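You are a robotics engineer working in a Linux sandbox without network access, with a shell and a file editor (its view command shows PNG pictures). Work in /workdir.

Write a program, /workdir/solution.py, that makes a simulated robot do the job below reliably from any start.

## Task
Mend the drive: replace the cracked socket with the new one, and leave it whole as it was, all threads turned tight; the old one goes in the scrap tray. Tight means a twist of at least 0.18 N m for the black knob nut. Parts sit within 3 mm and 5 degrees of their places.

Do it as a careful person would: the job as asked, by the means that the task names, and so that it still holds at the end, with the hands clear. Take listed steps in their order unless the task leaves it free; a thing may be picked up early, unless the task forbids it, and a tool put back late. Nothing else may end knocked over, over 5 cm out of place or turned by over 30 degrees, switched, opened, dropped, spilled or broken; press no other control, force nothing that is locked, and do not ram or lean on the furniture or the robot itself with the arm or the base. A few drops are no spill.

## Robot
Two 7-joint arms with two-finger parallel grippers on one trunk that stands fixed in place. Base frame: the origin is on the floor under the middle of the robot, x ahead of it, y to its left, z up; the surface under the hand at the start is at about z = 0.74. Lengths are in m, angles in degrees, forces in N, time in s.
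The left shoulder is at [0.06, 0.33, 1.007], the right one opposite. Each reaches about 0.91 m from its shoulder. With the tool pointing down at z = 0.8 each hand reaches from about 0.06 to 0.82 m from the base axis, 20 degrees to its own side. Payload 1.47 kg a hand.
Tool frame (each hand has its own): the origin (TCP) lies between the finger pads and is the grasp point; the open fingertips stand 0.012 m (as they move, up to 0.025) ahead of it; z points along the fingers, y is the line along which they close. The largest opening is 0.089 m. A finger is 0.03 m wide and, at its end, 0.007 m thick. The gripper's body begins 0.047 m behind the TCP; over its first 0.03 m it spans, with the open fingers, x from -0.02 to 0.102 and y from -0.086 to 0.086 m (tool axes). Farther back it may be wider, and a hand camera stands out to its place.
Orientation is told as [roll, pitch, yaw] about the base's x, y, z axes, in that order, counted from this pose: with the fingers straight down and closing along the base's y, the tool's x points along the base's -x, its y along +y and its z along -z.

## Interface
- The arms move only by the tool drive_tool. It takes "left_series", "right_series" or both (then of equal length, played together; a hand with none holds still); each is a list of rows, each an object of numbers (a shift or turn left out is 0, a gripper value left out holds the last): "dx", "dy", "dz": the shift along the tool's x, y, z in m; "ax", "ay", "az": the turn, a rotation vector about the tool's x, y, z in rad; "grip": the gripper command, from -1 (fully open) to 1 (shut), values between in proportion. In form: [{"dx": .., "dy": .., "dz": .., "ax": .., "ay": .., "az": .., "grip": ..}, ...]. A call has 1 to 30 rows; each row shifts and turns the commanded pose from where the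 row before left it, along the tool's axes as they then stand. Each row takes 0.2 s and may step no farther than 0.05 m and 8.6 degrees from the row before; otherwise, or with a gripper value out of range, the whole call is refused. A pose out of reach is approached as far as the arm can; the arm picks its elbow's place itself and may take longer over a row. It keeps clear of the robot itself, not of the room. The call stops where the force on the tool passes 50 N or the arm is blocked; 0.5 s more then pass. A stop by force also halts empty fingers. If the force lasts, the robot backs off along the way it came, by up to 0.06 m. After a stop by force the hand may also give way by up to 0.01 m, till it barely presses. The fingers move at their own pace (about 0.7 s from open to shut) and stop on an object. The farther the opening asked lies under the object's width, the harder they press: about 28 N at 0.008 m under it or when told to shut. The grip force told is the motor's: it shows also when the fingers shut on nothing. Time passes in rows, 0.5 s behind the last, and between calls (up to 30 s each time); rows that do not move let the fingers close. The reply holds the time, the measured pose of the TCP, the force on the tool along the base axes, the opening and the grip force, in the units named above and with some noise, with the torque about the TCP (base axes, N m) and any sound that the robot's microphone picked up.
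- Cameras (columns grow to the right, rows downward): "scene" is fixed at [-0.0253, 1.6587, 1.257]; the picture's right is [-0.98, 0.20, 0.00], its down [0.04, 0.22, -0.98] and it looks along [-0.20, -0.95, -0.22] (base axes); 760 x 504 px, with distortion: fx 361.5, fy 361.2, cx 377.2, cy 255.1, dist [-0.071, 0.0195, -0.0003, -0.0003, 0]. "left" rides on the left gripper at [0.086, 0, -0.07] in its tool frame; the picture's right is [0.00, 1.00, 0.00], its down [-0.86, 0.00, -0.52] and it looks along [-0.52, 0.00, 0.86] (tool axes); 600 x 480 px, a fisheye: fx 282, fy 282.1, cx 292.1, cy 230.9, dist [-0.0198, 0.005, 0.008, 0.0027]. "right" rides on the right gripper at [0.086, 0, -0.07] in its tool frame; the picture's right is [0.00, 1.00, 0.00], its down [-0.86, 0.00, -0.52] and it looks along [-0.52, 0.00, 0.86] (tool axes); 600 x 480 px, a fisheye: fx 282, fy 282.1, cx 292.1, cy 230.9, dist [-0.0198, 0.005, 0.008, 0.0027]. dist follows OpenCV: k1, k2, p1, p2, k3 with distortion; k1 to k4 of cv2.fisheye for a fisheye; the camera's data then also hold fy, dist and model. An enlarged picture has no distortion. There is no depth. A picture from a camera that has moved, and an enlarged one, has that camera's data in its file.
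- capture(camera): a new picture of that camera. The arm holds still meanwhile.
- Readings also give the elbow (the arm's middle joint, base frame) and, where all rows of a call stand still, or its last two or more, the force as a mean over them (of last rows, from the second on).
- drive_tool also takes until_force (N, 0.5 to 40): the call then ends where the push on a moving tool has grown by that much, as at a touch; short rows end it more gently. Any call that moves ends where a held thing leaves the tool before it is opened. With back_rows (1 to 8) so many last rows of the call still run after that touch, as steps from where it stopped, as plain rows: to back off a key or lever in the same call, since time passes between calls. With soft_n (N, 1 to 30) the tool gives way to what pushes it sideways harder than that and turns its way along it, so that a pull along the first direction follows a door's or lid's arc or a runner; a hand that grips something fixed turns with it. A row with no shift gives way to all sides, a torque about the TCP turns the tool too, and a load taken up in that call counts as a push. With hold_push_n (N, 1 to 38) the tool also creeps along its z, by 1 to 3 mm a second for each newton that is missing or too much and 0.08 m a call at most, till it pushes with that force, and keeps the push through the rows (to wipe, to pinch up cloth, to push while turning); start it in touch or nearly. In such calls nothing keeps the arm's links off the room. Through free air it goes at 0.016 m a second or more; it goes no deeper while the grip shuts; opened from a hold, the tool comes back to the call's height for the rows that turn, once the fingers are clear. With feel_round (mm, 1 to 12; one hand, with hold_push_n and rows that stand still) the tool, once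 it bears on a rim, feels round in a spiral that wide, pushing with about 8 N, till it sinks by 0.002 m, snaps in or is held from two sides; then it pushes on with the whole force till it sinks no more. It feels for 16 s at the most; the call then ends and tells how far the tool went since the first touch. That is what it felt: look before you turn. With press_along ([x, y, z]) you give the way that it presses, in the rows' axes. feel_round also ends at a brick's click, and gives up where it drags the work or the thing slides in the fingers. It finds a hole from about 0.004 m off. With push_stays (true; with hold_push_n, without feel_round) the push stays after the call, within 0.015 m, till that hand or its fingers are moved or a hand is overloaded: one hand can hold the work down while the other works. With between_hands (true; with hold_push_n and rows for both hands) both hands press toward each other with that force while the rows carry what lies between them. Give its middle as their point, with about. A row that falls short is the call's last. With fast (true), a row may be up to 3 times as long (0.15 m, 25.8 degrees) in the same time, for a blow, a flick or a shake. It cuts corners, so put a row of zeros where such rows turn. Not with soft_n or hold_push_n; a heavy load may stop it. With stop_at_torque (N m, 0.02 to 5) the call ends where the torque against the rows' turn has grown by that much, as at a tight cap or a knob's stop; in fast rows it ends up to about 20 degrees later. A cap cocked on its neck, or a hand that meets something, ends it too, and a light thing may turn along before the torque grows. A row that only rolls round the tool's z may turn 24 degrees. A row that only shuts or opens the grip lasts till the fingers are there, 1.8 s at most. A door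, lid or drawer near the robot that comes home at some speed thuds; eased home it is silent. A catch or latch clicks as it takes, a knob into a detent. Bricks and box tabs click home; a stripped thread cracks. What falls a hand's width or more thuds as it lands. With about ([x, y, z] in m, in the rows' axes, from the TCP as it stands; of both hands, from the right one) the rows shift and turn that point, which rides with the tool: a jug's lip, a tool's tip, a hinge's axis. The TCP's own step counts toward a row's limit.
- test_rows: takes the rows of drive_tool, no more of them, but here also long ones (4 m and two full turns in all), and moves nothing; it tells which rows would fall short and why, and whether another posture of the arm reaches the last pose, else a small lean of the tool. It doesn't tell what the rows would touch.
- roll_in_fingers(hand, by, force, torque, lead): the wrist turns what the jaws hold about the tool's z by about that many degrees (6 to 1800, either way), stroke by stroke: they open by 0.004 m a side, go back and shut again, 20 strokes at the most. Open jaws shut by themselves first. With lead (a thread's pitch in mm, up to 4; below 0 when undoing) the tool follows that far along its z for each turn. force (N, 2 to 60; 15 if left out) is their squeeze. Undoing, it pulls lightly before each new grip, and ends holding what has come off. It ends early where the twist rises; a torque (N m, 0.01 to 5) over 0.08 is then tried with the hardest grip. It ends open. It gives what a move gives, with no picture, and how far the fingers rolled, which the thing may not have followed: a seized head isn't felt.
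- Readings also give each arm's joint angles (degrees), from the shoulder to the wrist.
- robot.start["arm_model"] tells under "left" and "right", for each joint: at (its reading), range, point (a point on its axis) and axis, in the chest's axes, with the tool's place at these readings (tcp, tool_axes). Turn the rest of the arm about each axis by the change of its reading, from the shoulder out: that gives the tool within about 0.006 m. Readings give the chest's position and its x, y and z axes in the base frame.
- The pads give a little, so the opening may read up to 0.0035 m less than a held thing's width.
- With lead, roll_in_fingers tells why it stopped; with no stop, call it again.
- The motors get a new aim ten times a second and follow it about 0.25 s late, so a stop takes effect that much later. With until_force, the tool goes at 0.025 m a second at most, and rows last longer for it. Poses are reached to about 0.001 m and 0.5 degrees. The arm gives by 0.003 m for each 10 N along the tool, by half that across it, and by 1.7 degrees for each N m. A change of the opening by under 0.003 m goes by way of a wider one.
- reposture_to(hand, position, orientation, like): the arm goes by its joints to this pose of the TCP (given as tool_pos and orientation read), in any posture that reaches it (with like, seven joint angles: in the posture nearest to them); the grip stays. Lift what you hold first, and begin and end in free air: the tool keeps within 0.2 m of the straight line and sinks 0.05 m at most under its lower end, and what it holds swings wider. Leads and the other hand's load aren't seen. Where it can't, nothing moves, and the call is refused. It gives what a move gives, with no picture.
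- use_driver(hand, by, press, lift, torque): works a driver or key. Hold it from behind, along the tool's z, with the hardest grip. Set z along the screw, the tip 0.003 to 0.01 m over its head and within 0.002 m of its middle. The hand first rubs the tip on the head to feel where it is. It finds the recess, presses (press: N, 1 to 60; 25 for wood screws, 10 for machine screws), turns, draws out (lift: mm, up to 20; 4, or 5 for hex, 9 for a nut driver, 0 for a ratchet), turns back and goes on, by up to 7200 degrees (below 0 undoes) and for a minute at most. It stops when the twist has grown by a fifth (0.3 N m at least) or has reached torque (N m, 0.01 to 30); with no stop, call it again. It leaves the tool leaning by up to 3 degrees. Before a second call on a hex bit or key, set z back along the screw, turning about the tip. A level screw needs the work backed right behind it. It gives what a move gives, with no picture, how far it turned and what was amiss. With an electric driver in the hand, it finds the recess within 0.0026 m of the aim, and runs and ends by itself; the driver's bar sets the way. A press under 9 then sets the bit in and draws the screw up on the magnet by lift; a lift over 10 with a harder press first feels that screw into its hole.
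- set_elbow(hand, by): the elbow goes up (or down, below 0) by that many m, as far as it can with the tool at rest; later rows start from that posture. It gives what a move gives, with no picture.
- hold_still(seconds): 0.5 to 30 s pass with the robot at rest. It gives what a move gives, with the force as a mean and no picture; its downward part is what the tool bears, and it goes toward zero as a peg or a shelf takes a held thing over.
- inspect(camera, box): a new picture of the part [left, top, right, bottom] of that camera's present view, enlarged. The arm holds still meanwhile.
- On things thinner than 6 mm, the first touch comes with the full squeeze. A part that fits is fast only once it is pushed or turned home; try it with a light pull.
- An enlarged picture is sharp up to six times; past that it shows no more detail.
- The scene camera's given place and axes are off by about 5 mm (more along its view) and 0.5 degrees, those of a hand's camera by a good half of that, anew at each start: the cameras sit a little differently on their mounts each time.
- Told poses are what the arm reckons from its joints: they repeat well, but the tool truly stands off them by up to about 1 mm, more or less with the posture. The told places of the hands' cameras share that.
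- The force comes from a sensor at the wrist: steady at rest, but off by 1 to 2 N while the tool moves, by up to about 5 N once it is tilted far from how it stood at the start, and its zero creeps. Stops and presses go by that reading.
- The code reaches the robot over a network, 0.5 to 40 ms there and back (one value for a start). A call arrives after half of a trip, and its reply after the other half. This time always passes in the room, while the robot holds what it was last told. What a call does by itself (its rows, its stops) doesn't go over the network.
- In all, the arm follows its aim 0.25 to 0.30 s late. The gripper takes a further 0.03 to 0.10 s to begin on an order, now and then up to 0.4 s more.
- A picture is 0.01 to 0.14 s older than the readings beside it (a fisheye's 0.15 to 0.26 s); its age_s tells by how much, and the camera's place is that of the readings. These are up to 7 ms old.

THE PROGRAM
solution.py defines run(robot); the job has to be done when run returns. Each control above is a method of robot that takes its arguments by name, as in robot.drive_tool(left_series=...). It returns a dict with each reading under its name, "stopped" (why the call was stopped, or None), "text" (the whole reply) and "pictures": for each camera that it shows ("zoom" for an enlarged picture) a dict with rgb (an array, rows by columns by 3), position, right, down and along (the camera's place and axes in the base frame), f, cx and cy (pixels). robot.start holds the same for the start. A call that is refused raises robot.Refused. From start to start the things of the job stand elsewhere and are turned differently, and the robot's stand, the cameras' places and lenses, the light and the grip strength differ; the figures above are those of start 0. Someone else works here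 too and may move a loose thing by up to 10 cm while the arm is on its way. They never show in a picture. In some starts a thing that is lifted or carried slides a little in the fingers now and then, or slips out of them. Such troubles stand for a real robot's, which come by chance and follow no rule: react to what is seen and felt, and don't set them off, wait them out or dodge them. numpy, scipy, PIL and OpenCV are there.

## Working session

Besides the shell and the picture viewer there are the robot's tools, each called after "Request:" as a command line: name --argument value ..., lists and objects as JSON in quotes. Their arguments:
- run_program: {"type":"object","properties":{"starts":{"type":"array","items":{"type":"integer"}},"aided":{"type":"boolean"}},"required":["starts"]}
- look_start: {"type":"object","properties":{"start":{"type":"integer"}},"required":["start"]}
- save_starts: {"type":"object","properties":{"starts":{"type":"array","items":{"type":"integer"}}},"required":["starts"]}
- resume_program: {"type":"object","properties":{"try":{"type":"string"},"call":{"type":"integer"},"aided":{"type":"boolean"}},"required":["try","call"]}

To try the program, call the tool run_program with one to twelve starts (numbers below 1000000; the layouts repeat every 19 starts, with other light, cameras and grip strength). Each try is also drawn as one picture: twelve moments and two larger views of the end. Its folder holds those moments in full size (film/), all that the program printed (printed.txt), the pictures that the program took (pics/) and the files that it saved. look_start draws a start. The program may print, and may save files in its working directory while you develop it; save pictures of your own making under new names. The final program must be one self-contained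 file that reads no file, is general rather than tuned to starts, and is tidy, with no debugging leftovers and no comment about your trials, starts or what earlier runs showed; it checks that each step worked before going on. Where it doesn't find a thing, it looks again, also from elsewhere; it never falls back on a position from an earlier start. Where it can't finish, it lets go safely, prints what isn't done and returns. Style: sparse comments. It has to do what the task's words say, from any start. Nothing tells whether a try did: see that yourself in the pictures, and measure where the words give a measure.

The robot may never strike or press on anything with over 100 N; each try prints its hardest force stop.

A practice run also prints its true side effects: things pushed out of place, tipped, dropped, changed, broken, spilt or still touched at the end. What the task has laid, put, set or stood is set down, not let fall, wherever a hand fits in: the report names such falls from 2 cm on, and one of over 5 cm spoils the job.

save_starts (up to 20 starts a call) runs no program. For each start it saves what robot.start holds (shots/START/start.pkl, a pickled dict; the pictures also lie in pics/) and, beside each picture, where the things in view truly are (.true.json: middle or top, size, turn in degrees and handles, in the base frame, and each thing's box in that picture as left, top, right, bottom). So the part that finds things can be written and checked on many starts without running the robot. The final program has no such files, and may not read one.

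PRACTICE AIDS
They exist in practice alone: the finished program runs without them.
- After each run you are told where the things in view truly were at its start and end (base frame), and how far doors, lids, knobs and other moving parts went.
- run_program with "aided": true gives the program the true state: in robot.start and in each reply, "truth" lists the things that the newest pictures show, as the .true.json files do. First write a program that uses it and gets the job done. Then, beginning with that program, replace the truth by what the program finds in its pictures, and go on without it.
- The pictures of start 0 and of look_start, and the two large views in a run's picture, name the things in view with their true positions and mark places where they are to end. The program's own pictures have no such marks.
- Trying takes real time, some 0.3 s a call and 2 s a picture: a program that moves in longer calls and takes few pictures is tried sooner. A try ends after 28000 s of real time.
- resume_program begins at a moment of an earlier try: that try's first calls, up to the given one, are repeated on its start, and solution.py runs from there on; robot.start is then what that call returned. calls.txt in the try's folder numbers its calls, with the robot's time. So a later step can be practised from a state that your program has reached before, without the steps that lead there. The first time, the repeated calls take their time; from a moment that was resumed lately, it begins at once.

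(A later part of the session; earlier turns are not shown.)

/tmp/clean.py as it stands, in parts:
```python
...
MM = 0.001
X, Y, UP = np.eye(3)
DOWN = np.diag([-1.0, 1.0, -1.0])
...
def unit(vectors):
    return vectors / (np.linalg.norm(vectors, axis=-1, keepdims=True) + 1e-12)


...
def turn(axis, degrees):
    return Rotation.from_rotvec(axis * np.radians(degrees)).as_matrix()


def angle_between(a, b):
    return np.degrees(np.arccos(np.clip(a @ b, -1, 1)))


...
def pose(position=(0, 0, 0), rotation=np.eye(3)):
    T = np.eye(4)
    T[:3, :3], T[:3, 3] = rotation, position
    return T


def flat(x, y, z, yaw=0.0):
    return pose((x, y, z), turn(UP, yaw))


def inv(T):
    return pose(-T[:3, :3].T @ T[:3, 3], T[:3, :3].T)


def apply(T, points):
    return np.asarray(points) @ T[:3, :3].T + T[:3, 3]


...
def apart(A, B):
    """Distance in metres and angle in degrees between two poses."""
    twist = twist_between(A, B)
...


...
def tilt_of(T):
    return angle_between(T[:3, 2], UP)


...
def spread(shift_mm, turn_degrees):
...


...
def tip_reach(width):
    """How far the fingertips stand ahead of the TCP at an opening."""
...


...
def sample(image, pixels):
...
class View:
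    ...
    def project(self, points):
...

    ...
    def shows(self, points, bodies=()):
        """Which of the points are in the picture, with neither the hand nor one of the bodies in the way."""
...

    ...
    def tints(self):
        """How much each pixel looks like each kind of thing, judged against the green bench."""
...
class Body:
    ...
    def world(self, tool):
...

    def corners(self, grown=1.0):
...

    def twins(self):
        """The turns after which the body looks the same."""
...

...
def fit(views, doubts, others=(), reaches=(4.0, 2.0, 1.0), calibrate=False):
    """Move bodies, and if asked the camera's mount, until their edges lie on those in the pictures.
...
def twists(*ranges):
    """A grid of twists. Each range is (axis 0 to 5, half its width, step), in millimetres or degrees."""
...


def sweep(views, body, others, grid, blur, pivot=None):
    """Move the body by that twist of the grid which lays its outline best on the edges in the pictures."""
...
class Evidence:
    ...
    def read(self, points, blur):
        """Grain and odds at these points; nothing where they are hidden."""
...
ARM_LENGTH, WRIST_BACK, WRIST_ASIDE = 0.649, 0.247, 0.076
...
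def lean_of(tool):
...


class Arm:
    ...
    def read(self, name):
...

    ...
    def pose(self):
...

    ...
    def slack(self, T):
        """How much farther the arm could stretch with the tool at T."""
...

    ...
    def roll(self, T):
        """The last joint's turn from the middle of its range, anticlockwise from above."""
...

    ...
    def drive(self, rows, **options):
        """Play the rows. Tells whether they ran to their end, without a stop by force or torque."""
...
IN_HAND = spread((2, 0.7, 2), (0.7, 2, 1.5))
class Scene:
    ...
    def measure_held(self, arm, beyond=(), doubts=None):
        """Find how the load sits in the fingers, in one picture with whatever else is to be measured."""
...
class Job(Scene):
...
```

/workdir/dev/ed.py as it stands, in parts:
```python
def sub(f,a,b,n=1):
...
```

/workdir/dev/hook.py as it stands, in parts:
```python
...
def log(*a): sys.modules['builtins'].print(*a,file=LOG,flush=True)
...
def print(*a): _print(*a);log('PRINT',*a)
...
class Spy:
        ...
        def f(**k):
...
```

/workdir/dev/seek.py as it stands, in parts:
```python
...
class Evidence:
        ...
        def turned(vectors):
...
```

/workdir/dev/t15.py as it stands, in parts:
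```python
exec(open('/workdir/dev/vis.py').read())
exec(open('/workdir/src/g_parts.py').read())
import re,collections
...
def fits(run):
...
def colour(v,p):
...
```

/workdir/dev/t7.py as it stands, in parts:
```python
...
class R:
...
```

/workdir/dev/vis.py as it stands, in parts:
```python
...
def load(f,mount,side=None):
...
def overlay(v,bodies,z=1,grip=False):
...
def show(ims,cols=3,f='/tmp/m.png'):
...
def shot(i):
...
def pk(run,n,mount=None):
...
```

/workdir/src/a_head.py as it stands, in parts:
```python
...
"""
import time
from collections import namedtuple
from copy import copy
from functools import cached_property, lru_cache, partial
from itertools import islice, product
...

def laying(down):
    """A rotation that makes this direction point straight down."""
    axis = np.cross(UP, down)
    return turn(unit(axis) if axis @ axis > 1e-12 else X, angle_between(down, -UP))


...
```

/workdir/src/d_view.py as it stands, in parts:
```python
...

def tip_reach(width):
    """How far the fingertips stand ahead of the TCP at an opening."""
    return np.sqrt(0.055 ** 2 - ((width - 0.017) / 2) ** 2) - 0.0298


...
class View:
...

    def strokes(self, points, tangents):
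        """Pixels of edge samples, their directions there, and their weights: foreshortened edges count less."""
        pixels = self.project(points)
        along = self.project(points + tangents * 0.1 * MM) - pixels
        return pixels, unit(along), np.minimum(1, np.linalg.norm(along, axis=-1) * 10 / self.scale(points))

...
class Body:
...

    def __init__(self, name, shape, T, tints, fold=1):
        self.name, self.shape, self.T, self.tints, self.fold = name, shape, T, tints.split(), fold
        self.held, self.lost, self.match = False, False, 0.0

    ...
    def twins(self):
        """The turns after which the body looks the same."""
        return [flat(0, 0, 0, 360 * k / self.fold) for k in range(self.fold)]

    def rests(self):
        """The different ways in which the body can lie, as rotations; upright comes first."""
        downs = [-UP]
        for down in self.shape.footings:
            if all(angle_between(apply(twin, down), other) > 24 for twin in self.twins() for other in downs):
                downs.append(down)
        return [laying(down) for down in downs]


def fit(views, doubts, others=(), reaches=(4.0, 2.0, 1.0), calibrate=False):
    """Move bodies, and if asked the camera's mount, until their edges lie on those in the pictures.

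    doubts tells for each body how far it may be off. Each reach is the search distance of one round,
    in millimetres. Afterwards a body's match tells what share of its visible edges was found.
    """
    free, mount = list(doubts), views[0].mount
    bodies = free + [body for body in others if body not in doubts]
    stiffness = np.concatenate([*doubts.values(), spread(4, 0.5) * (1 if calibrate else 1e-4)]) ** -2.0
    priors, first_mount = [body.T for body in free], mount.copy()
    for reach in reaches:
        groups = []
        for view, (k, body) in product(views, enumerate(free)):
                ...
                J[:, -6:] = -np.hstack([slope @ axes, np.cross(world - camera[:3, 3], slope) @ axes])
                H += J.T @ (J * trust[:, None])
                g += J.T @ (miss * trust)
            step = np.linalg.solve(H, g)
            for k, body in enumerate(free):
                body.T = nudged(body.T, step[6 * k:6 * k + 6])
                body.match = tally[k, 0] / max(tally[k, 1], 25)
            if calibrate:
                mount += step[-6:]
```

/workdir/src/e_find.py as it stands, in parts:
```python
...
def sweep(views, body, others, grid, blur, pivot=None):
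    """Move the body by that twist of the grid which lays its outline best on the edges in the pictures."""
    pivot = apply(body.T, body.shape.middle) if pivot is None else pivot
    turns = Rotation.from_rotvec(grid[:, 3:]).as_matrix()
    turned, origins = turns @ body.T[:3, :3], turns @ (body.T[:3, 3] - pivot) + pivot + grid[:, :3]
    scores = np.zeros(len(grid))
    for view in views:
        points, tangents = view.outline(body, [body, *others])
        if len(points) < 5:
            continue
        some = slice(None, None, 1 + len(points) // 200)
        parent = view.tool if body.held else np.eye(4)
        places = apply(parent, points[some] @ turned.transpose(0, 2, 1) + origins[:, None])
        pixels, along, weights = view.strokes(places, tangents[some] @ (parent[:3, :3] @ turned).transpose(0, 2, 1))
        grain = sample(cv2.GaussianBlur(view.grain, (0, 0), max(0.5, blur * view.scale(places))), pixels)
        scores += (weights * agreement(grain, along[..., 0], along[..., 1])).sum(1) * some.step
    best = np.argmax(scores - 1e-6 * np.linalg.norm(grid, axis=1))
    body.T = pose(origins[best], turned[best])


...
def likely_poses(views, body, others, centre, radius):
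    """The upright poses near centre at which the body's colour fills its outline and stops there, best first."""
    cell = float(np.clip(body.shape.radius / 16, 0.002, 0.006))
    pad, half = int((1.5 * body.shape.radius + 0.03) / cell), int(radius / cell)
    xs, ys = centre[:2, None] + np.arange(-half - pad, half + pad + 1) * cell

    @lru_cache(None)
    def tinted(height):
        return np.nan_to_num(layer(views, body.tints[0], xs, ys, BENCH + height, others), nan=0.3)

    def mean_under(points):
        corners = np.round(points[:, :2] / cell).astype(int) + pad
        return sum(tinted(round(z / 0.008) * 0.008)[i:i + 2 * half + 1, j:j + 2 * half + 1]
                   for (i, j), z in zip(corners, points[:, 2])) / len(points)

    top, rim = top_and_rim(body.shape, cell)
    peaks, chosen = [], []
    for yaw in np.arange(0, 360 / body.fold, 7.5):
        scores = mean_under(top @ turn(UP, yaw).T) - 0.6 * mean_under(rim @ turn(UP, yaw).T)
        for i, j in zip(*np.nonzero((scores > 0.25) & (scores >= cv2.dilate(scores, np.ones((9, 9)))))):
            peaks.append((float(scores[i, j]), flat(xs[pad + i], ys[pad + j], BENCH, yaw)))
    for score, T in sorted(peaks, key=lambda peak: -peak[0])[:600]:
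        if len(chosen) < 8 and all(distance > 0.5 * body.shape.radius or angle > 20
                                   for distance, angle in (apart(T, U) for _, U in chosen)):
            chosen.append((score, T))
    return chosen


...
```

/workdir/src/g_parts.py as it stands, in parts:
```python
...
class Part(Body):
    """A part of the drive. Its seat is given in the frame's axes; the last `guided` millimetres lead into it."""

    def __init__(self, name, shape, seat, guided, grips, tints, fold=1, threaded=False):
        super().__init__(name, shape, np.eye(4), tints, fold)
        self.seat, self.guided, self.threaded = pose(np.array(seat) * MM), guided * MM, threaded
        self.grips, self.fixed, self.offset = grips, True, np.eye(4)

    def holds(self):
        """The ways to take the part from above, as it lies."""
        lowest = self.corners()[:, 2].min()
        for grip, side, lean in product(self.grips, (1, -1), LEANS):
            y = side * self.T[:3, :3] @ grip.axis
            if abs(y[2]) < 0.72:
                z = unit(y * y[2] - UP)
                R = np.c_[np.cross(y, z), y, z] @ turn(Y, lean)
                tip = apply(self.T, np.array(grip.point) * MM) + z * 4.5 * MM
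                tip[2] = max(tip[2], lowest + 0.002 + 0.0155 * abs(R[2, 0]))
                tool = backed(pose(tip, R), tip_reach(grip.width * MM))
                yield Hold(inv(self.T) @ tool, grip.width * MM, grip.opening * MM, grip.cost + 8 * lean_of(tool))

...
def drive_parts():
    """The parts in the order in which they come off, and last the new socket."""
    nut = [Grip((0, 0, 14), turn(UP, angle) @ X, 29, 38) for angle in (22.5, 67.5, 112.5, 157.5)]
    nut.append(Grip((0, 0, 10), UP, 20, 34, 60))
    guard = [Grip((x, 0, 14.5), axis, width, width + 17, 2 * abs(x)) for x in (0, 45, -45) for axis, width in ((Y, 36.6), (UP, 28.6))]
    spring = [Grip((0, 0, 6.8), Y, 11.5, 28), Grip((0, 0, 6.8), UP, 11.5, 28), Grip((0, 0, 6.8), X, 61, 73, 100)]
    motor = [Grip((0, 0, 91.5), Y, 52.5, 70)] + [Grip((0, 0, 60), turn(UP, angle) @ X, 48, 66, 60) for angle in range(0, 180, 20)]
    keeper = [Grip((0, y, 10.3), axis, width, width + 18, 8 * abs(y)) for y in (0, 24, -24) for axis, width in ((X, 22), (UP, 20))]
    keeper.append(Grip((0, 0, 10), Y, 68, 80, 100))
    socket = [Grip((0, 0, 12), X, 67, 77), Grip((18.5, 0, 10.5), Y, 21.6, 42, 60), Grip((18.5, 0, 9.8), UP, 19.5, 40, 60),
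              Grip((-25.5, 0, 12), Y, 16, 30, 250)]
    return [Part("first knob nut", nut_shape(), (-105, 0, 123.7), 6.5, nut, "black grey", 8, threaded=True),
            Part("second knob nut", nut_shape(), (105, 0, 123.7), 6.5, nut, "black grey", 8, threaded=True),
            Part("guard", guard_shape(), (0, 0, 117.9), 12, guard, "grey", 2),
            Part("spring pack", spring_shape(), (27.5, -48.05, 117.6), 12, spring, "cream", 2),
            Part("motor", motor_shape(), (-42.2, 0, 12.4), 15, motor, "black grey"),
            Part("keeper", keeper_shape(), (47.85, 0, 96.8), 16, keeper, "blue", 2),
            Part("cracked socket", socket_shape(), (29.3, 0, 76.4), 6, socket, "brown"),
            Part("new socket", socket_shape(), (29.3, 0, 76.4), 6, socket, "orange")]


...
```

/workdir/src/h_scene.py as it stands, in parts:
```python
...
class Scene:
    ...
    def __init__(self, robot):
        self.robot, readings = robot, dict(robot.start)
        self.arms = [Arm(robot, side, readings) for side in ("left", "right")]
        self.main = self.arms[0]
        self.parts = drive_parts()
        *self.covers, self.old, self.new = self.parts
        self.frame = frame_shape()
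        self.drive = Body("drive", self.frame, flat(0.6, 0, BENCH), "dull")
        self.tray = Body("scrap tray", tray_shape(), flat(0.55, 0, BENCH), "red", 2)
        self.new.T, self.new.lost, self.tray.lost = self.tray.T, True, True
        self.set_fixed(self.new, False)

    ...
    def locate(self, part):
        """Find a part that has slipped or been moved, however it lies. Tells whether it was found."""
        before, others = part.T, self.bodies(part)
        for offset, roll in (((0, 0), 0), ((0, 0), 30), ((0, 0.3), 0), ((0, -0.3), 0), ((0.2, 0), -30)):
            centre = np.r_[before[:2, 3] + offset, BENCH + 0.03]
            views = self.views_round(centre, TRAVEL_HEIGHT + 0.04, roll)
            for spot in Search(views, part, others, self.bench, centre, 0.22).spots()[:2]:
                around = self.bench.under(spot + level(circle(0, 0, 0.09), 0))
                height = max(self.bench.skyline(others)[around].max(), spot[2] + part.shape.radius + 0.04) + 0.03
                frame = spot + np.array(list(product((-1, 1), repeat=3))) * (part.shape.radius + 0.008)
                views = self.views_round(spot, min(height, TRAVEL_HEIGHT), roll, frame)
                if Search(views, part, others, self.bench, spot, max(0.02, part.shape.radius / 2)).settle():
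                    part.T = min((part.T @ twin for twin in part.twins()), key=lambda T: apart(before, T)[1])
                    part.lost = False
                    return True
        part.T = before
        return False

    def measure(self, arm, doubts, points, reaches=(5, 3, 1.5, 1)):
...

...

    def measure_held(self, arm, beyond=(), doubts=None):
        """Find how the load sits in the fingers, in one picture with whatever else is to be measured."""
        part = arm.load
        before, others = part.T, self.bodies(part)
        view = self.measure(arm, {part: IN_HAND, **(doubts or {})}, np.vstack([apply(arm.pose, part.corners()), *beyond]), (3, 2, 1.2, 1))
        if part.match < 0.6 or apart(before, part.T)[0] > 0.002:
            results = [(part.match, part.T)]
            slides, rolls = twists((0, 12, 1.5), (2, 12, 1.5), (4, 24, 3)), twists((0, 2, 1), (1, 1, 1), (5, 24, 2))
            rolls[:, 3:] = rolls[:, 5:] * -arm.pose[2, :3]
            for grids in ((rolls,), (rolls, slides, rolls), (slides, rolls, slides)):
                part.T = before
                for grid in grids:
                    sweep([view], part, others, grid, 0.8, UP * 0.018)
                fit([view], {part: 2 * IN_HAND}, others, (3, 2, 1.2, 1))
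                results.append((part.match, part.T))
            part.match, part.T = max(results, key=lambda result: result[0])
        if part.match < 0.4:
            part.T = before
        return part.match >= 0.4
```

View /tmp/m.png

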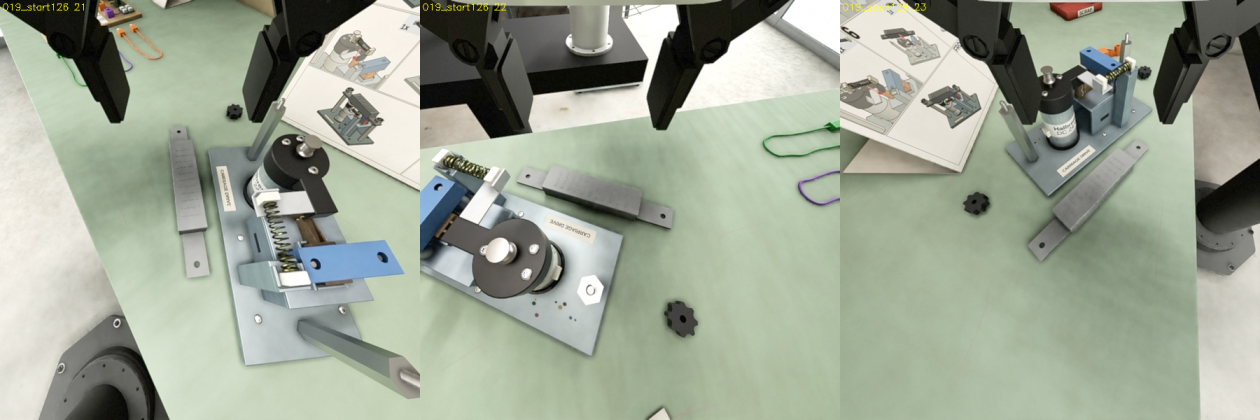

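```bash
cd /workdir && cat > dev/t16.py <<'E'
exec(open('/workdir/dev/t7.py').read().split("if __name__")[0])
import re
UPPER,FORE=0.298,0.351
def signed(a,b,axis): return np.degrees(np.arctan2(np.cross(a,b)@axis,a@b))
def wrist(self,T):
    z=T[:3,2];back=T[:3,3]-WRIST_BACK*z-self.shoulder;forearm=unit(back)
    for _ in range(3):
        aside=unit(forearm-(forearm@z)*z);w=back-WRIST_ASIDE*aside;d=np.linalg.norm(w);level=unit(np.cross(UP,w))
        bend=np.degrees(np.arccos(min(1,(FORE**2+d*d-UPPER**2)/(2*FORE*d))))+12.75
        forearm=turn(level,bend)@unit(w)
    return signed(level,np.cross(forearm,z),forearm),angle_between(forearm,z),signed(aside,T[:3,0],-z),ARM_LENGTH-d
V,L=shot(0);R.start=V[0].d;J=Job(R);E=[]
for run in sys.argv[1:]:
    s=int(run.split('start')[1])%19;V,L=shot(s);R.start=V[0].d;J=Job(R)
    for l in open(f'/workdir/runs/{run}/log.txt'):
        m=re.match(r'\s+c\d+ (\w+) ([lr]) .* p\[(.*?)\] o\[(.*?)\].* q\[(.*?)\]',l)
        if not m: continue
        a=J.arms[m.group(2)=='r'];f=lambda k:np.array(m.group(k).split(),float)
        T=pose(f(3)*MM,Rotation.from_euler('xyz',f(4),degrees=True).as_matrix()@DOWN);q=f(5);w=wrist(a,T)
        E.append((a.sign,lean_of(T),q[1],q[2],q[4],q[5],q[6],*w,a.roll(T),a.slack(T)))
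E=np.array(E)
for sign in (1,-1):
  for lo,hi in ((0,3),(3,15),(15,35),(35,90)):
    e=E[(E[:,0]==sign)&(E[:,1]>=lo)&(E[:,1]<hi)&(abs(E[:,3])<45)&(E[:,2]>-10)&(E[:,5]>0)]
    if len(e): print(sign,lo,len(e),'q5',np.percentile(abs(e[:,4]-sign*e[:,7]),[50,95,100]).round(),np.percentile(abs(e[:,4]+sign*e[:,7]),[50]).round(),'q6',np.percentile(abs(e[:,5]-e[:,8]),[50,95,100]).round(),'min q6',e[:,8].min().round(),'q7',np.percentile(abs(e[:,6]-sign*e[:,9]),[50,95,100]).round(),'roll',np.percentile(abs(e[:,6]-sign*e[:,11]),[50,95,100]).round(),'slack',np.percentile(1e3*(e[:,10]-e[:,12]),[0,50,100]).round(),np.percentile(1e3*(e[:,10]-e[:,12])[e[:,12]<.04],[0,50,100]).round() if (e[:,12]<.04).any() else '')
E
python3 dev/t16.py $(ls runs | grep -E "^0(18|19|20)")
```

```text
1 0 4528 q5 [ 2. 12. 21.] [2.] q6 [0. 1. 3.] min q6 24.0 q7 [ 1.  7. 12.] roll [ 1.  7. 12.] slack [-0. -0.  0.] [-0. -0.  0.]
1 3 594 q5 [ 4. 21. 52.] [5.] q6 [0. 1. 3.] min q6 26.0 q7 [ 2.  6. 12.] roll [ 1.  6. 21.] slack [-3. -0. -0.] [-0. -0. -0.]
1 15 224 q5 [21. 72. 80.] [7.] q6 [1. 3. 6.] min q6 6.0 q7 [ 3. 12. 18.] roll [ 3. 26. 34.] slack [-9. -1. -0.] [-1. -1. -0.]
1 35 84 q5 [195. 350. 352.] [2.] q6 [ 3. 12. 19.] min q6 31.0 q7 [  2.   9. 356.] roll [ 72. 171. 171.] slack [-50. -24.  -1.] [-7. -7. -7.]
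-1 0 314 q5 [ 2.  9. 17.] [2.] q6 [0. 1. 2.] min q6 34.0 q7 [ 1.  5. 11.] roll [ 1.  5. 11.] slack [-0. -0.  0.] [-0. -0.  0.]
-1 3 55 q5 [ 5. 25. 26.] [5.] q6 [0. 1. 1.] min q6 32.0 q7 [2. 4. 4.] roll [1. 3. 3.] slack [-1. -0. -0.] [-0. -0. -0.]
-1 15 24 q5 [17. 28. 30.] [7.] q6 [0. 1. 1.] min q6 60.0 q7 [3. 4. 4.] roll [4. 5. 6.] slack [-1. -0. -0.] [-0. -0. -0.]
```

```bash
cd /workdir && cp -r src old/src_v3 && cat > /tmp/e.py <<'E'
exec(open('/workdir/dev/ed.py').read())
sub('a_head','import time\nfrom collections import namedtuple\n','import time\nfrom collections import namedtuple\nfrom contextlib import suppress\n')
sub('a_head','''def laying(down):''','''def angle_round(axis, a, b):
    return np.degrees(np.arctan2(np.linalg.det([axis, a, b]), a @ b))


def laying(down):''')
# symmetry and colour
sub('d_view','''    def __init__(self, name, shape, T, tints, fold=1):
        self.name, self.shape, self.T, self.tints, self.fold = name, shape, T, tints.split(), fold''','''    def __init__(self, name, shape, T, tints, folds=(1, 1)):
        self.name, self.shape, self.T, self.tints, self.folds = name, shape, T, tints.split(), folds''')
sub('d_view','''        """The turns after which the body looks the same."""
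        return [flat(0, 0, 0, 360 * k / self.fold) for k in range(self.fold)]''','''        """The turns after which the body is the same; its folds tell how many there are round its x and its z."""
        rolls, yaws = (range(0, 360, 360 // fold) for fold in self.folds)
        return [pose(self.shape.middle - R @ self.shape.middle, R)
                for R in (turn(UP, yaw) @ turn(X, roll) for roll, yaw in product(rolls, yaws))]''')
sub('d_view','angle_between(apply(twin, down), other)','angle_between(twin[:3, :3] @ down, other)')
sub('e_find','360 / body.fold,','360 / body.folds[1],')
sub('d_view','''    def strokes(self, points, tangents):''','''    def colour(self, body, bodies):
        """What share of the body, as far as it shows, has the right colour."""
        points = apply(body.world(self.tool), body.shape.filling)
        pixels = self.project(points[self.shows(points, [other for other in bodies if other is not body])])
        return np.max([sample(self.tints[tint], pixels) for tint in body.tints], 0).mean() if len(pixels) > 5 else 1.0

    def strokes(self, points, tangents):''')
sub('d_view','''Afterwards a body's match tells what share of its visible edges was found.''','''Afterwards a body's match tells what share of its visible edges was found,
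    less something for a wrong colour.''')
sub('d_view','''                mount += step[-6:]
''','''                mount += step[-6:]
    for body in free:
        body.match -= 0.6 * max(0, 0.6 - np.mean([view.colour(body, bodies) for view in views]))
''')
sub('h_scene','"red", 2)','"red", (1, 2))')
sub('g_parts','''    def __init__(self, name, shape, seat, guided, grips, tints, fold=1, threaded=False):
        super().__init__(name, shape, np.eye(4), tints, fold)''','''    def __init__(self, name, shape, seat, guided, grips, tints, folds=(1, 1), axle=UP, threaded=False):
        super().__init__(name, shape, np.eye(4), tints, folds)''')
sub('g_parts','''    """A part of the drive. Its seat is given in the frame's axes; the last `guided` millimetres lead into it."""''','''    """A part of the drive. Its seat is given in the frame's axes; the last `guided` millimetres lead into it.

    Its axle is the line round which it may roll in the fingers.
    """''')
sub('g_parts','self.grips, self.fixed, self.offset = grips, True, np.eye(4)','self.grips, self.axle, self.fixed, self.offset = grips, axle, True, np.eye(4)')
s=open('/workdir/src/g_parts.py').read()
s=s.replace('"black grey", 8,','"black grey", (1, 8),').replace('"grey", 2)','"grey", (1, 2))').replace('"cream", 2)','"cream", (4, 2), axle=X)').replace('"blue", 2)','"blue", (2, 2))').replace('"orange")','"orange red")')
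open('/workdir/src/g_parts.py','w').write(s)
sub('h_scene','key=lambda T: apart(before, T)[1])','key=lambda T: apart(before, T)[1] + 4 * tilt_of(T))')
sub('h_scene','''            results = [(part.match, part.T)]
            slides, rolls = twists((0, 12, 1.5), (2, 12, 1.5), (4, 24, 3)), twists((0, 2, 1), (1, 1, 1), (5, 24, 2))
            rolls[:, 3:] = rolls[:, 5:] * -arm.pose[2, :3]
            for grids in ((rolls,), (rolls, slides, rolls), (slides, rolls, slides)):
                part.T = before
                for grid in grids:
                    sweep([view], part, others, grid, 0.8, UP * 0.018)
                fit([view], {part: 2 * IN_HAND}, others, (3, 2, 1.2, 1))
                results.append((part.match, part.T))
''','''            results, pinch = [(part.match, part.T)], UP * (tip_reach(arm.width) - GRIP_DEPTH)
            slides = twists((0, 12, 1.5), (2, 12, 1.5), (4, 24, 3))
            rolls = twists((0, 3, 1), (1, 1, 1), (2, 3, 1.5), (5, 22 if part.threaded else 45, 3))
            rolls[:, 3:] = rolls[:, 5:] * (before[:3, :3] @ part.axle)
            for grids in ((rolls,), (rolls, slides, rolls), (slides, rolls, slides)):
                part.T = before
                for grid in grids:
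                    sweep([view], part, others, grid, 0.8, pinch)
                fit([view], {part: 2 * IN_HAND}, others, (3, 2, 1.2, 1))
                results.append((part.match - 12 * np.linalg.norm(apply(part.T @ inv(before), pinch) - pinch), part.T))
''')
sub('g_parts','+ z * 4.5 * MM','+ z * GRIP_DEPTH')
sub('g_parts','LEANS = ','GRIP_DEPTH = 4.5 * MM\nLEANS = ')
E
python3 /tmp/e.py; cat dev/ed.py; cat > dev/t17.py <<'E'
# measure_held regression: perturb the prior of real held views
exec(open('/workdir/dev/t15.py').read().split("if __name__")[0])
for f in ['f_arm','h_scene']: exec(compile(open(f'/workdir/src/{f}.py').read(),f,'exec'))
class A: pass
class S(Scene):
    def __init__(s): pass
    def bodies(s,but=None): return []
rng=np.random.default_rng(int(os.environ.get('SEED',0)));St=collections.defaultdict(list);only=os.environ.get('ONLY','')
for run in sys.argv[1:]:
    seen=set()
    for n,p,m in fits(run):
        if not p.held or n in seen or m<.62 or only not in p.name or rng.random()>float(os.environ.get('P',.25)): continue
        seen.add(n);d=pickle.load(open(f'/workdir/runs/{run}/v{n:03d}.pk','rb'));v=pk(run,n);T=p.T
        a=A();a.load=p;a.pose=v.tool;a.width=d['width'];a.look=lambda *x:v
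        pinch=UP*(tip_reach(a.width)-GRIP_DEPTH)
        tw=np.r_[rng.normal(0,.003),0,rng.normal(0,.003),0,rng.normal(0,.1),0]*(rng.random()<.8)
        Rr=Rotation.from_rotvec(tw[3:]).as_matrix()
        if p.name[:3] in('spr','mot') or p.threaded: Rr=Rr@turn(T[:3,:3]@p.axle,rng.uniform(-35,35)*(rng.random()<.6)*(.3 if p.threaded else 1))
        p.T=pose(pinch+tw[:3],Rr)@pose(-pinch)@T;e0=apart(T,p.T);t=time.time()
        ok=S().measure_held(a);e=min((np.abs(apply(T,p.shape.corners)-apply(p.T@w,p.shape.corners)).max()*1e3,apart(T,p.T@w)[1]) for w in p.twins())
        k='ok' if ok and e[0]<2 else 'WRONG' if ok else 'unseen';St[p.name[-6:]].append(k)
        if k!='ok': print(run,n,p.name,'m0 %.2f'%m,'pert %.1f %.0f'%(e0[0]*1e3,e0[1]),k,'m%.2f e%.1f %.0f'%(p.match,*e),'%.1fs'%(time.time()-t),flush=True)
for k,v in St.items(): print(k,collections.Counter(v))
E
(P=.3 python3 dev/t17.py $(ls runs | grep -E "^018") > /tmp/o1 2>&1 &  P=.3 python3 dev/t17.py $(ls runs | grep -E "^019") > /tmp/o2 2>&1; wait); cat /tmp/o1 /tmp/o2
```

```text
def sub(f,a,b,n=1):
    f='/workdir/'+(f if '/' in f else 'src/'+f+'.py');s=open(f).read(); assert a in s,(f,a); open(f,'w').write(s.replace(a,b,n))
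018_start100 65 spring pack m0 0.90 pert 8.7 8 WRONG m0.71 e6.6 5 0.6s
018_start100 66 spring pack m0 0.88 pert 4.3 19 WRONG m0.75 e7.6 4 0.8s
018_start101 54 keeper m0 0.87 pert 4.7 5 WRONG m0.61 e5.7 5 0.0s
018_start101 55 keeper m0 0.95 pert 5.0 4 WRONG m0.65 e4.1 5 0.0s
018_start101 56 keeper m0 0.93 pert 1.7 6 WRONG m0.62 e4.4 4 0.0s
018_start101 67 spring pack m0 0.82 pert 4.1 2 WRONG m0.75 e3.2 2 0.0s
018_start102 66 spring pack m0 0.89 pert 3.8 21 WRONG m0.78 e6.7 5 0.8s
018_start103 62 motor m0 0.77 pert 5.3 2 WRONG m0.65 e4.3 2 0.0s
018_start103 69 spring pack m0 0.79 pert 5.3 4 WRONG m0.75 e7.0 4 0.7s
018_start103 81 second knob nut m0 0.74 pert 2.1 5 WRONG m0.64 e2.5 4 0.0s
018_start104 78 guard m0 0.71 pert 1.0 2 WRONG m0.77 e3.2 1 0.0s
018_start106 77 second knob nut m0 0.73 pert 2.4 4 WRONG m0.67 e2.5 4 0.0s
ob nut Counter({'ok': 9, 'WRONG': 2})
guard Counter({'ok': 9, 'WRONG': 1})
motor Counter({'ok': 10, 'WRONG': 1})
socket Counter({'ok': 10})
g pack Counter({'ok': 7, 'WRONG': 5})
keeper Counter({'ok': 5, 'WRONG': 3})
019_start121 7 first knob nut m0 0.82 pert 2.6 7 WRONG m0.64 e3.0 7 0.0s
019_start121 100 spring pack m0 0.88 pert 4.8 7 WRONG m0.78 e6.7 4 0.7s
019_start123 89 spring pack m0 0.79 pert 4.4 29 WRONG m0.72 e8.4 4 0.8s
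019_start124 7 first knob nut m0 0.86 pert 0.1 6 WRONG m0.63 e2.1 6 0.0s
019_start124 8 first knob nut m0 0.86 pert 1.6 6 WRONG m0.63 e2.2 6 0.0s
019_start124 27 motor m0 0.73 pert 13.1 31 WRONG m0.50 e9.4 5 1.0s
019_start124 32 keeper m0 0.87 pert 6.7 5 WRONG m0.63 e9.3 4 0.0s
019_start126 57 new socket m0 0.90 pert 4.4 5 WRONG m0.61 e3.9 5 0.0s
ob nut Counter({'ok': 17, 'WRONG': 3})
guard Counter({'ok': 3})
socket Counter({'ok': 8, 'WRONG': 1})
keeper Counter({'ok': 5, 'WRONG': 1})
motor Counter({'ok': 9, 'WRONG': 1})
g pack Counter({'ok': 4, 'WRONG': 2})
```

```bash
cd /workdir && cat > /tmp/e.py <<'E'
exec(open('/workdir/dev/ed.py').read())
s=open('/workdir/src/h_scene.py').read()
i=s.index('    def measure_held');s=s[:i]+'''    def measure_held(self, arm, beyond=(), doubts=None):
        """Find how the load sits in the fingers, in one picture with whatever else is to be measured."""
        part, pinch, random = arm.load, UP * (tip_reach(arm.width) - GRIP_DEPTH), np.random.default_rng(0)
        before, others, results = part.T, self.bodies(part), []
        view = self.measure(arm, {part: IN_HAND, **(doubts or {})}, np.vstack([apply(arm.pose, part.corners()), *beyond]), (3, 2, 1.2, 1))
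        slides = random.normal(0, spread((4.5, 0.4, 4.5), (0, 8, 0)), (NS, 6)) * random.random((NS, 1)) ** 0.5
        slides[::2, 3:] += random.normal(0, 0.35, (NS // 2, 1)) * (before[:3, :3] @ part.axle)
        for T in [part.T] + sweep([view], part, others, slides, BLUR, pinch)[:KK]:
            part.T = T
            fit([view], {part: 2 * IN_HAND}, others, (2.5, 1.5, 1))
            results.append((part.match - PEN * np.linalg.norm(apply(part.T @ inv(before), pinch) - pinch), part.T))
        part.match, part.T = max(results, key=lambda result: result[0])
        if part.match < 0.4:
            part.T = before
        return part.match >= 0.4
'''
open('/workdir/src/h_scene.py','w').write(s)
sub('e_find','''    best = np.argmax(scores - 1e-6 * np.linalg.norm(grid, axis=1))
    body.T = pose(origins[best], turned[best])
''','''    poses = [pose(origins[k], turned[k]) for k in np.argsort(1e-6 * np.linalg.norm(grid, axis=1) - scores)[:40]]
    body.T = poses[0]
    return poses
''')
sub('dev/t17.py','class A: pass','NS,BLUR,KK,PEN=eval(os.environ.get("PAR","8000,1,12,12"))\nclass A: pass')
E
python3 /tmp/e.py; cat > dev/t17.sh <<'E'
cd /workdir; (P=${P:-.3} python3 dev/t17.py $(ls runs | grep -E "^018") > /tmp/o1 2>&1 &  P=${P:-.3} python3 dev/t17.py $(ls runs | grep -E "^019") > /tmp/o2 2>&1; wait); cat /tmp/o1 /tmp/o2
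E
time bash dev/t17.sh
```

```text
018_start100 65 spring pack m0 0.90 pert 8.7 8 WRONG m0.73 e5.0 6 0.3s
018_start101 67 spring pack m0 0.82 pert 4.1 2 WRONG m0.76 e4.8 4 0.3s
018_start101 68 spring pack m0 0.75 pert 4.6 1 WRONG m0.71 e5.6 5 0.3s
018_start102 22 spring pack m0 0.88 pert 5.1 33 WRONG m0.76 e2.3 9 0.4s
018_start103 69 spring pack m0 0.79 pert 5.3 4 WRONG m0.75 e5.7 5 0.3s
ob nut Counter({'ok': 11})
guard Counter({'ok': 10})
motor Counter({'ok': 11})
socket Counter({'ok': 10})
g pack Counter({'ok': 7, 'WRONG': 5})
keeper Counter({'ok': 8})
019_start121 100 spring pack m0 0.88 pert 4.8 7 WRONG m0.91 e3.7 2 0.4s
019_start121 103 spring pack m0 0.90 pert 4.9 18 WRONG m0.82 e6.6 5 0.4s
019_start122 56 motor m0 0.71 pert 10.4 35 WRONG m0.54 e3.4 2 0.5s
019_start122 104 second knob nut m0 0.64 pert 4.5 8 WRONG m0.78 e2.1 3 0.4s
019_start124 23 spring pack m0 0.93 pert 5.5 28 WRONG m0.87 e2.1 2 0.4s
019_start124 27 motor m0 0.73 pert 13.1 31 WRONG m0.63 e4.4 2 0.5s
019_start124 66 motor m0 0.69 pert 10.5 24 WRONG m0.59 e2.8 2 0.5s
ob nut Counter({'ok': 19, 'WRONG': 1})
guard Counter({'ok': 3})
socket Counter({'ok': 9})
keeper Counter({'ok': 6})
motor Counter({'ok': 7, 'WRONG': 3})
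g pack Counter({'WRONG': 3, 'ok': 3})
real	0m25.877s
user	0m46.842s
sys	0m2.585s
```

```bash
cd /workdir && cat >> dev/t17.py <<'E'
if IMS: show(IMS[:8],4)
E
python3 - <<'E'
exec(open('/workdir/dev/ed.py').read())
sub('dev/t17.py',"rng=np","IMS=[];rng=np")
sub('dev/t17.py',"        if k!='ok': print","""        if k!='ok' and only:
            v.name='';q=copy(p);q.T=T;z=2;u=v.project(apply(v.tool@T,p.shape.corners))*z;c=((u.min(0)+u.max(0))/2).astype(int)
            for b in (q,p):
                im=np.pad(overlay(v,[b],z)[::-1,::-1],((500,500),(500,500),(0,0)));h=int(np.ptp(u,axis=0).max()/2+40);IMS.append(cv2.resize(im[c[1]+500-h:c[1]+500+h,c[0]+500-h//2:c[0]+500+h//2][::-1,::-1],(350,700),interpolation=cv2.INTER_AREA))
        if k!='ok': print""")
E
ONLY=spring P=1 python3 dev/t17.py 018_start100 018_start101 018_start103
```

```text
018_start100 65 spring pack m0 0.90 pert 1.7 5 WRONG m0.80 e6.0 5 0.4s
018_start101 22 spring pack m0 0.81 pert 1.6 7 WRONG m0.78 e4.6 5 0.4s
g pack Counter({'ok': 13, 'WRONG': 2})
```

View /tmp/m.png

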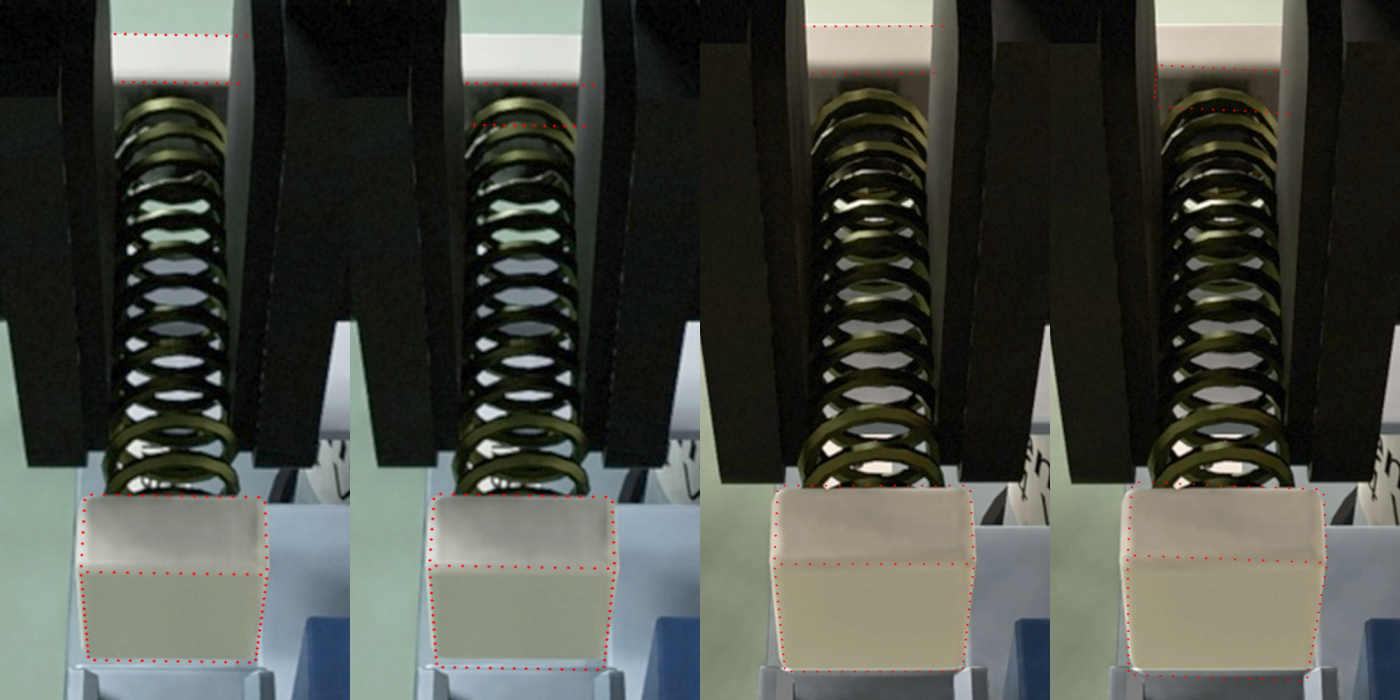

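```bash
cd /workdir && python3 - <<'E'
exec(open('/workdir/dev/ed.py').read())
sub('d_view','''        body.match -= 0.6 * max(0, 0.6 - np.mean([view.colour(body, bodies) for view in views]))''','''        body.match -= COL(np.mean([view.colour(body, bodies) for view in views]))''')
sub('d_view','def tip_reach','COL=eval(os.environ.get("COL","lambda c:.6*max(0,.6-c)"))\ndef tip_reach')
E
for par in 8000,1,12,12 8000,1,30,6 16000,0.7,30,6; do for col in "lambda c:.6*max(0,.6-c)" "lambda c:.4*max(0,.9-c)"; do echo $par $col; PAR=$par COL="$col" ONLY=spring P=1 bash dev/t17.sh | grep Counter; done; done
```

```text
8000,1,12,12 lambda c:.6*max(0,.6-c)
g pack Counter({'ok': 22, 'WRONG': 8})
g pack Counter({'ok': 25, 'WRONG': 7, 'unseen': 1})
8000,1,12,12 lambda c:.4*max(0,.9-c)
g pack Counter({'ok': 22, 'WRONG': 8})
g pack Counter({'ok': 26, 'WRONG': 6, 'unseen': 1})
8000,1,30,6 lambda c:.6*max(0,.6-c)
g pack Counter({'ok': 24, 'WRONG': 6})
g pack Counter({'ok': 22, 'WRONG': 11})
8000,1,30,6 lambda c:.4*max(0,.9-c)
g pack Counter({'ok': 25, 'WRONG': 5})
g pack Counter({'ok': 22, 'WRONG': 11})
16000,0.7,30,6 lambda c:.6*max(0,.6-c)
g pack Counter({'ok': 20, 'WRONG': 10})
g pack Counter({'ok': 27, 'WRONG': 6})
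16000,0.7,30,6 lambda c:.4*max(0,.9-c)
g pack Counter({'ok': 19, 'WRONG': 11})
g pack Counter({'ok': 27, 'WRONG': 6})
```

```bash
cd /workdir && python3 - <<'E'
exec(open('/workdir/dev/ed.py').read())
sub('d_view','''        body.match -= COL(np.mean([view.colour(body, bodies) for view in views]))''','''        body.match -= 0.6 * max(0, 0.6 - np.mean([view.colour(body, bodies) for view in views]))''')
sub('d_view','COL=eval(os.environ.get("COL","lambda c:.6*max(0,.6-c)"))\ndef tip_reach','def tip_reach')
s=open('/workdir/src/h_scene.py').read()
i=s.index('    def measure_held');s=s[:i]+'''    def measure_held(self, arm, beyond=(), doubts=None):
        """Find how the load sits in the fingers, in one picture with whatever else is to be measured."""
        part, pinch, random = arm.load, UP * (tip_reach(arm.width) - GRIP_DEPTH), np.random.default_rng(0)
        before, others, points = part.T, self.bodies(part), np.vstack([apply(arm.pose, part.corners()), *beyond])
        view = self.measure(arm, {part: IN_HAND, **(doubts or {})}, points, (3, 2, 1.2, 1))
        results, part.T = [(part.match, part.T)], before
        slides = random.normal(0, spread((4.5, 0.4, 4.5), (0, 8, 0)), (12000, 6)) * random.random((12000, 1)) ** 0.5
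        slides[::2, 3:] += random.normal(0, 0.35, (6000, 1)) * (before[:3, :3] @ part.axle)
        for part.T in sweep([view], part, others, slides, 1, pinch)[:16]:
            fit([view], {part: 2 * IN_HAND}, others, (2.5, 1.5, 1))
            slide = np.linalg.norm(apply(part.T @ inv(before), pinch) - pinch)
            results.append((part.match - 0.06 - 8 * slide, part.T))
        match, T = max(results, key=lambda result: result[0])
        part.T = T if match >= 0.4 else before
        return match >= 0.4
'''
open('/workdir/src/h_scene.py','w').write(s)
sub('dev/t17.py',"p.T=pose(pinch+tw[:3],Rr)@pose(-pinch)@T;","p.T=pose(pinch+tw[:3],Rr)@pose(-pinch)@T if not os.environ.get('ZERO') else T;")
sub('dev/t17.py',"m<.62","m<(.4 if os.environ.get('ZERO') else .62)")
sub('dev/t17.py',"e[0]<2","e[0]<(1 if os.environ.get('ZERO') else 2)")
E
ZERO=1 P=1 bash dev/t17.sh; SEED=1 P=.5 bash dev/t17.sh
```

```text
018_start101 12 second knob nut m0 0.43 pert 0.0 0 WRONG m0.80 e1.6 4 0.7s
018_start101 41 cracked socket m0 0.61 pert 0.0 0 WRONG m0.78 e1.1 1 0.6s
018_start102 42 cracked socket m0 0.49 pert 0.0 0 WRONG m0.70 e1.2 1 0.6s
018_start103 7 first knob nut m0 0.65 pert 0.0 0 WRONG m0.86 e1.0 2 0.7s
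018_start103 22 spring pack m0 0.73 pert 0.0 0 WRONG m0.83 e1.0 1 0.6s
018_start103 38 cracked socket m0 0.66 pert 0.0 0 WRONG m0.73 e1.1 2 0.7s
018_start103 73 guard m0 0.75 pert 0.0 0 WRONG m0.82 e1.3 0 0.7s
ob nut Counter({'ok': 58, 'WRONG': 2})
guard Counter({'ok': 33, 'WRONG': 1})
g pack Counter({'ok': 29, 'WRONG': 1})
motor Counter({'ok': 30})
keeper Counter({'ok': 32})
socket Counter({'ok': 30, 'WRONG': 3})
019_start120 12 second knob nut m0 0.50 pert 0.0 0 WRONG m0.85 e2.5 7 0.7s
019_start120 41 cracked socket m0 0.50 pert 0.0 0 WRONG m0.76 e1.4 1 0.6s
019_start122 12 second knob nut m0 0.61 pert 0.0 0 WRONG m0.69 e1.4 3 0.7s
019_start122 13 second knob nut m0 0.52 pert 0.0 0 WRONG m0.73 e1.5 4 0.8s
019_start122 68 spring pack m0 0.78 pert 0.0 0 WRONG m0.80 e1.3 0 0.6s
019_start122 105 second knob nut m0 0.71 pert 0.0 0 WRONG m0.80 e1.1 3 0.7s
019_start123 90 spring pack m0 0.40 pert 0.0 0 WRONG m0.61 e10.6 29 0.6s
019_start123 91 spring pack m0 0.52 pert 0.0 0 unseen m0.40 e0.0 0 0.6s
019_start123 95 spring pack m0 0.56 pert 0.0 0 unseen m0.29 e0.0 0 0.8s
019_start124 13 second knob nut m0 0.68 pert 0.0 0 WRONG m0.85 e3.0 1 0.7s
019_start124 94 guard m0 0.60 pert 0.0 0 WRONG m0.63 e3.3 1 0.5s
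019_start126 63 keeper m0 0.71 pert 0.0 0 WRONG m0.91 e1.5 1 0.7s
ob nut Counter({'ok': 33, 'WRONG': 5})
guard Counter({'ok': 20, 'WRONG': 1})
g pack Counter({'ok': 30, 'WRONG': 2, 'unseen': 2})
motor Counter({'ok': 28})
keeper Counter({'ok': 30, 'WRONG': 1})
socket Counter({'ok': 39, 'WRONG': 1})
018_start100 23 spring pack m0 0.78 pert 2.0 12 WRONG m0.58 e5.6 5 0.5s
018_start101 22 spring pack m0 0.81 pert 7.4 24 WRONG m0.53 e2.6 7 0.7s
018_start102 58 motor m0 0.73 pert 16.3 32 WRONG m0.62 e37.8 32 0.7s
018_start102 66 spring pack m0 0.89 pert 5.4 22 WRONG m0.79 e2.1 4 0.6s
018_start103 8 first knob nut m0 0.64 pert 4.9 8 WRONG m0.76 e2.2 3 0.7s
018_start103 67 spring pack m0 0.77 pert 4.2 27 WRONG m0.59 e4.2 3 0.6s
018_start104 70 spring pack m0 0.87 pert 4.1 23 WRONG m0.77 e6.0 8 0.6s
018_start104 78 guard m0 0.71 pert 1.8 7 WRONG m0.79 e3.6 1 0.6s
018_start106 46 new socket m0 0.84 pert 4.5 3 WRONG m0.88 e2.2 2 0.6s
018_start106 65 spring pack m0 0.86 pert 6.9 28 WRONG m0.59 e4.4 4 0.6s
018_start106 66 spring pack m0 0.84 pert 5.1 26 WRONG m0.55 e5.8 8 0.6s
ob nut Counter({'ok': 29, 'WRONG': 1})
guard Counter({'ok': 19, 'WRONG': 1})
g pack Counter({'WRONG': 7, 'ok': 4})
motor Counter({'ok': 12, 'WRONG': 1})
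keeper Counter({'ok': 20})
socket Counter({'ok': 18, 'WRONG': 1})
019_start121 30 spring pack m0 0.86 pert 2.2 3 WRONG m0.69 e2.5 2 0.5s
019_start121 91 spring pack m0 0.81 pert 1.9 7 WRONG m0.64 e7.9 4 0.5s
019_start122 28 motor m0 0.76 pert 12.3 32 WRONG m0.68 e3.5 2 0.7s
019_start122 68 spring pack m0 0.78 pert 6.0 24 WRONG m0.57 e2.7 7 0.6s
019_start123 85 motor m0 0.73 pert 1.3 34 WRONG m0.58 e35.8 30 0.7s
019_start123 91 spring pack m0 0.69 pert 5.5 27 WRONG m0.42 e4.8 6 0.5s
019_start124 13 second knob nut m0 0.68 pert 3.6 1 WRONG m0.86 e3.7 1 0.8s
019_start124 65 motor m0 0.67 pert 3.2 30 WRONG m0.34 e3.1 2 0.7s
019_start126 26 spring pack m0 0.87 pert 3.6 5 WRONG m0.79 e7.7 4 0.6s
ob nut Counter({'ok': 17, 'WRONG': 1})
guard Counter({'ok': 12})
g pack Counter({'ok': 8, 'WRONG': 5})
motor Counter({'ok': 17, 'WRONG': 3})
keeper Counter({'ok': 15})
socket Counter({'ok': 26})
```

```bash
cd /workdir && cat > /tmp/a.py <<'E'
import sys;sys.argv=['x']
exec(open('/workdir/dev/t17.py').read())
F={}
for n,p,m in fits('019_start123'):
    if n not in F: F[n]=p.T
p=P['spring pack'];p.held=True;p.T=F[89];ims=[]
for n in (90,91):
    d=pickle.load(open(f'/workdir/runs/019_start123/v{n:03d}.pk','rb'));v=pk('019_start123',n)
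    a=A();a.load=p;a.pose=v.tool;a.width=d['width'];a.look=lambda *x:v
    print(S().measure_held(a),p.T[:3,3]*1e3,Rotation.from_matrix(p.T[:3,:3]@DOWN).as_euler('xyz',degrees=True),apply(v.tool@p.T,p.shape.middle));ims.append(overlay(v,[p]))
show(ims,2)
E
python3 /tmp/a.py
```

```text
True [-0.79  3.32 26.22] [-23.8   -0.6   -0.18] [0.55 0.23 0.89]
True [-0.54  3.35 26.4 ] [-23.79  -0.84  -0.11] [0.54 0.22 0.91]
```

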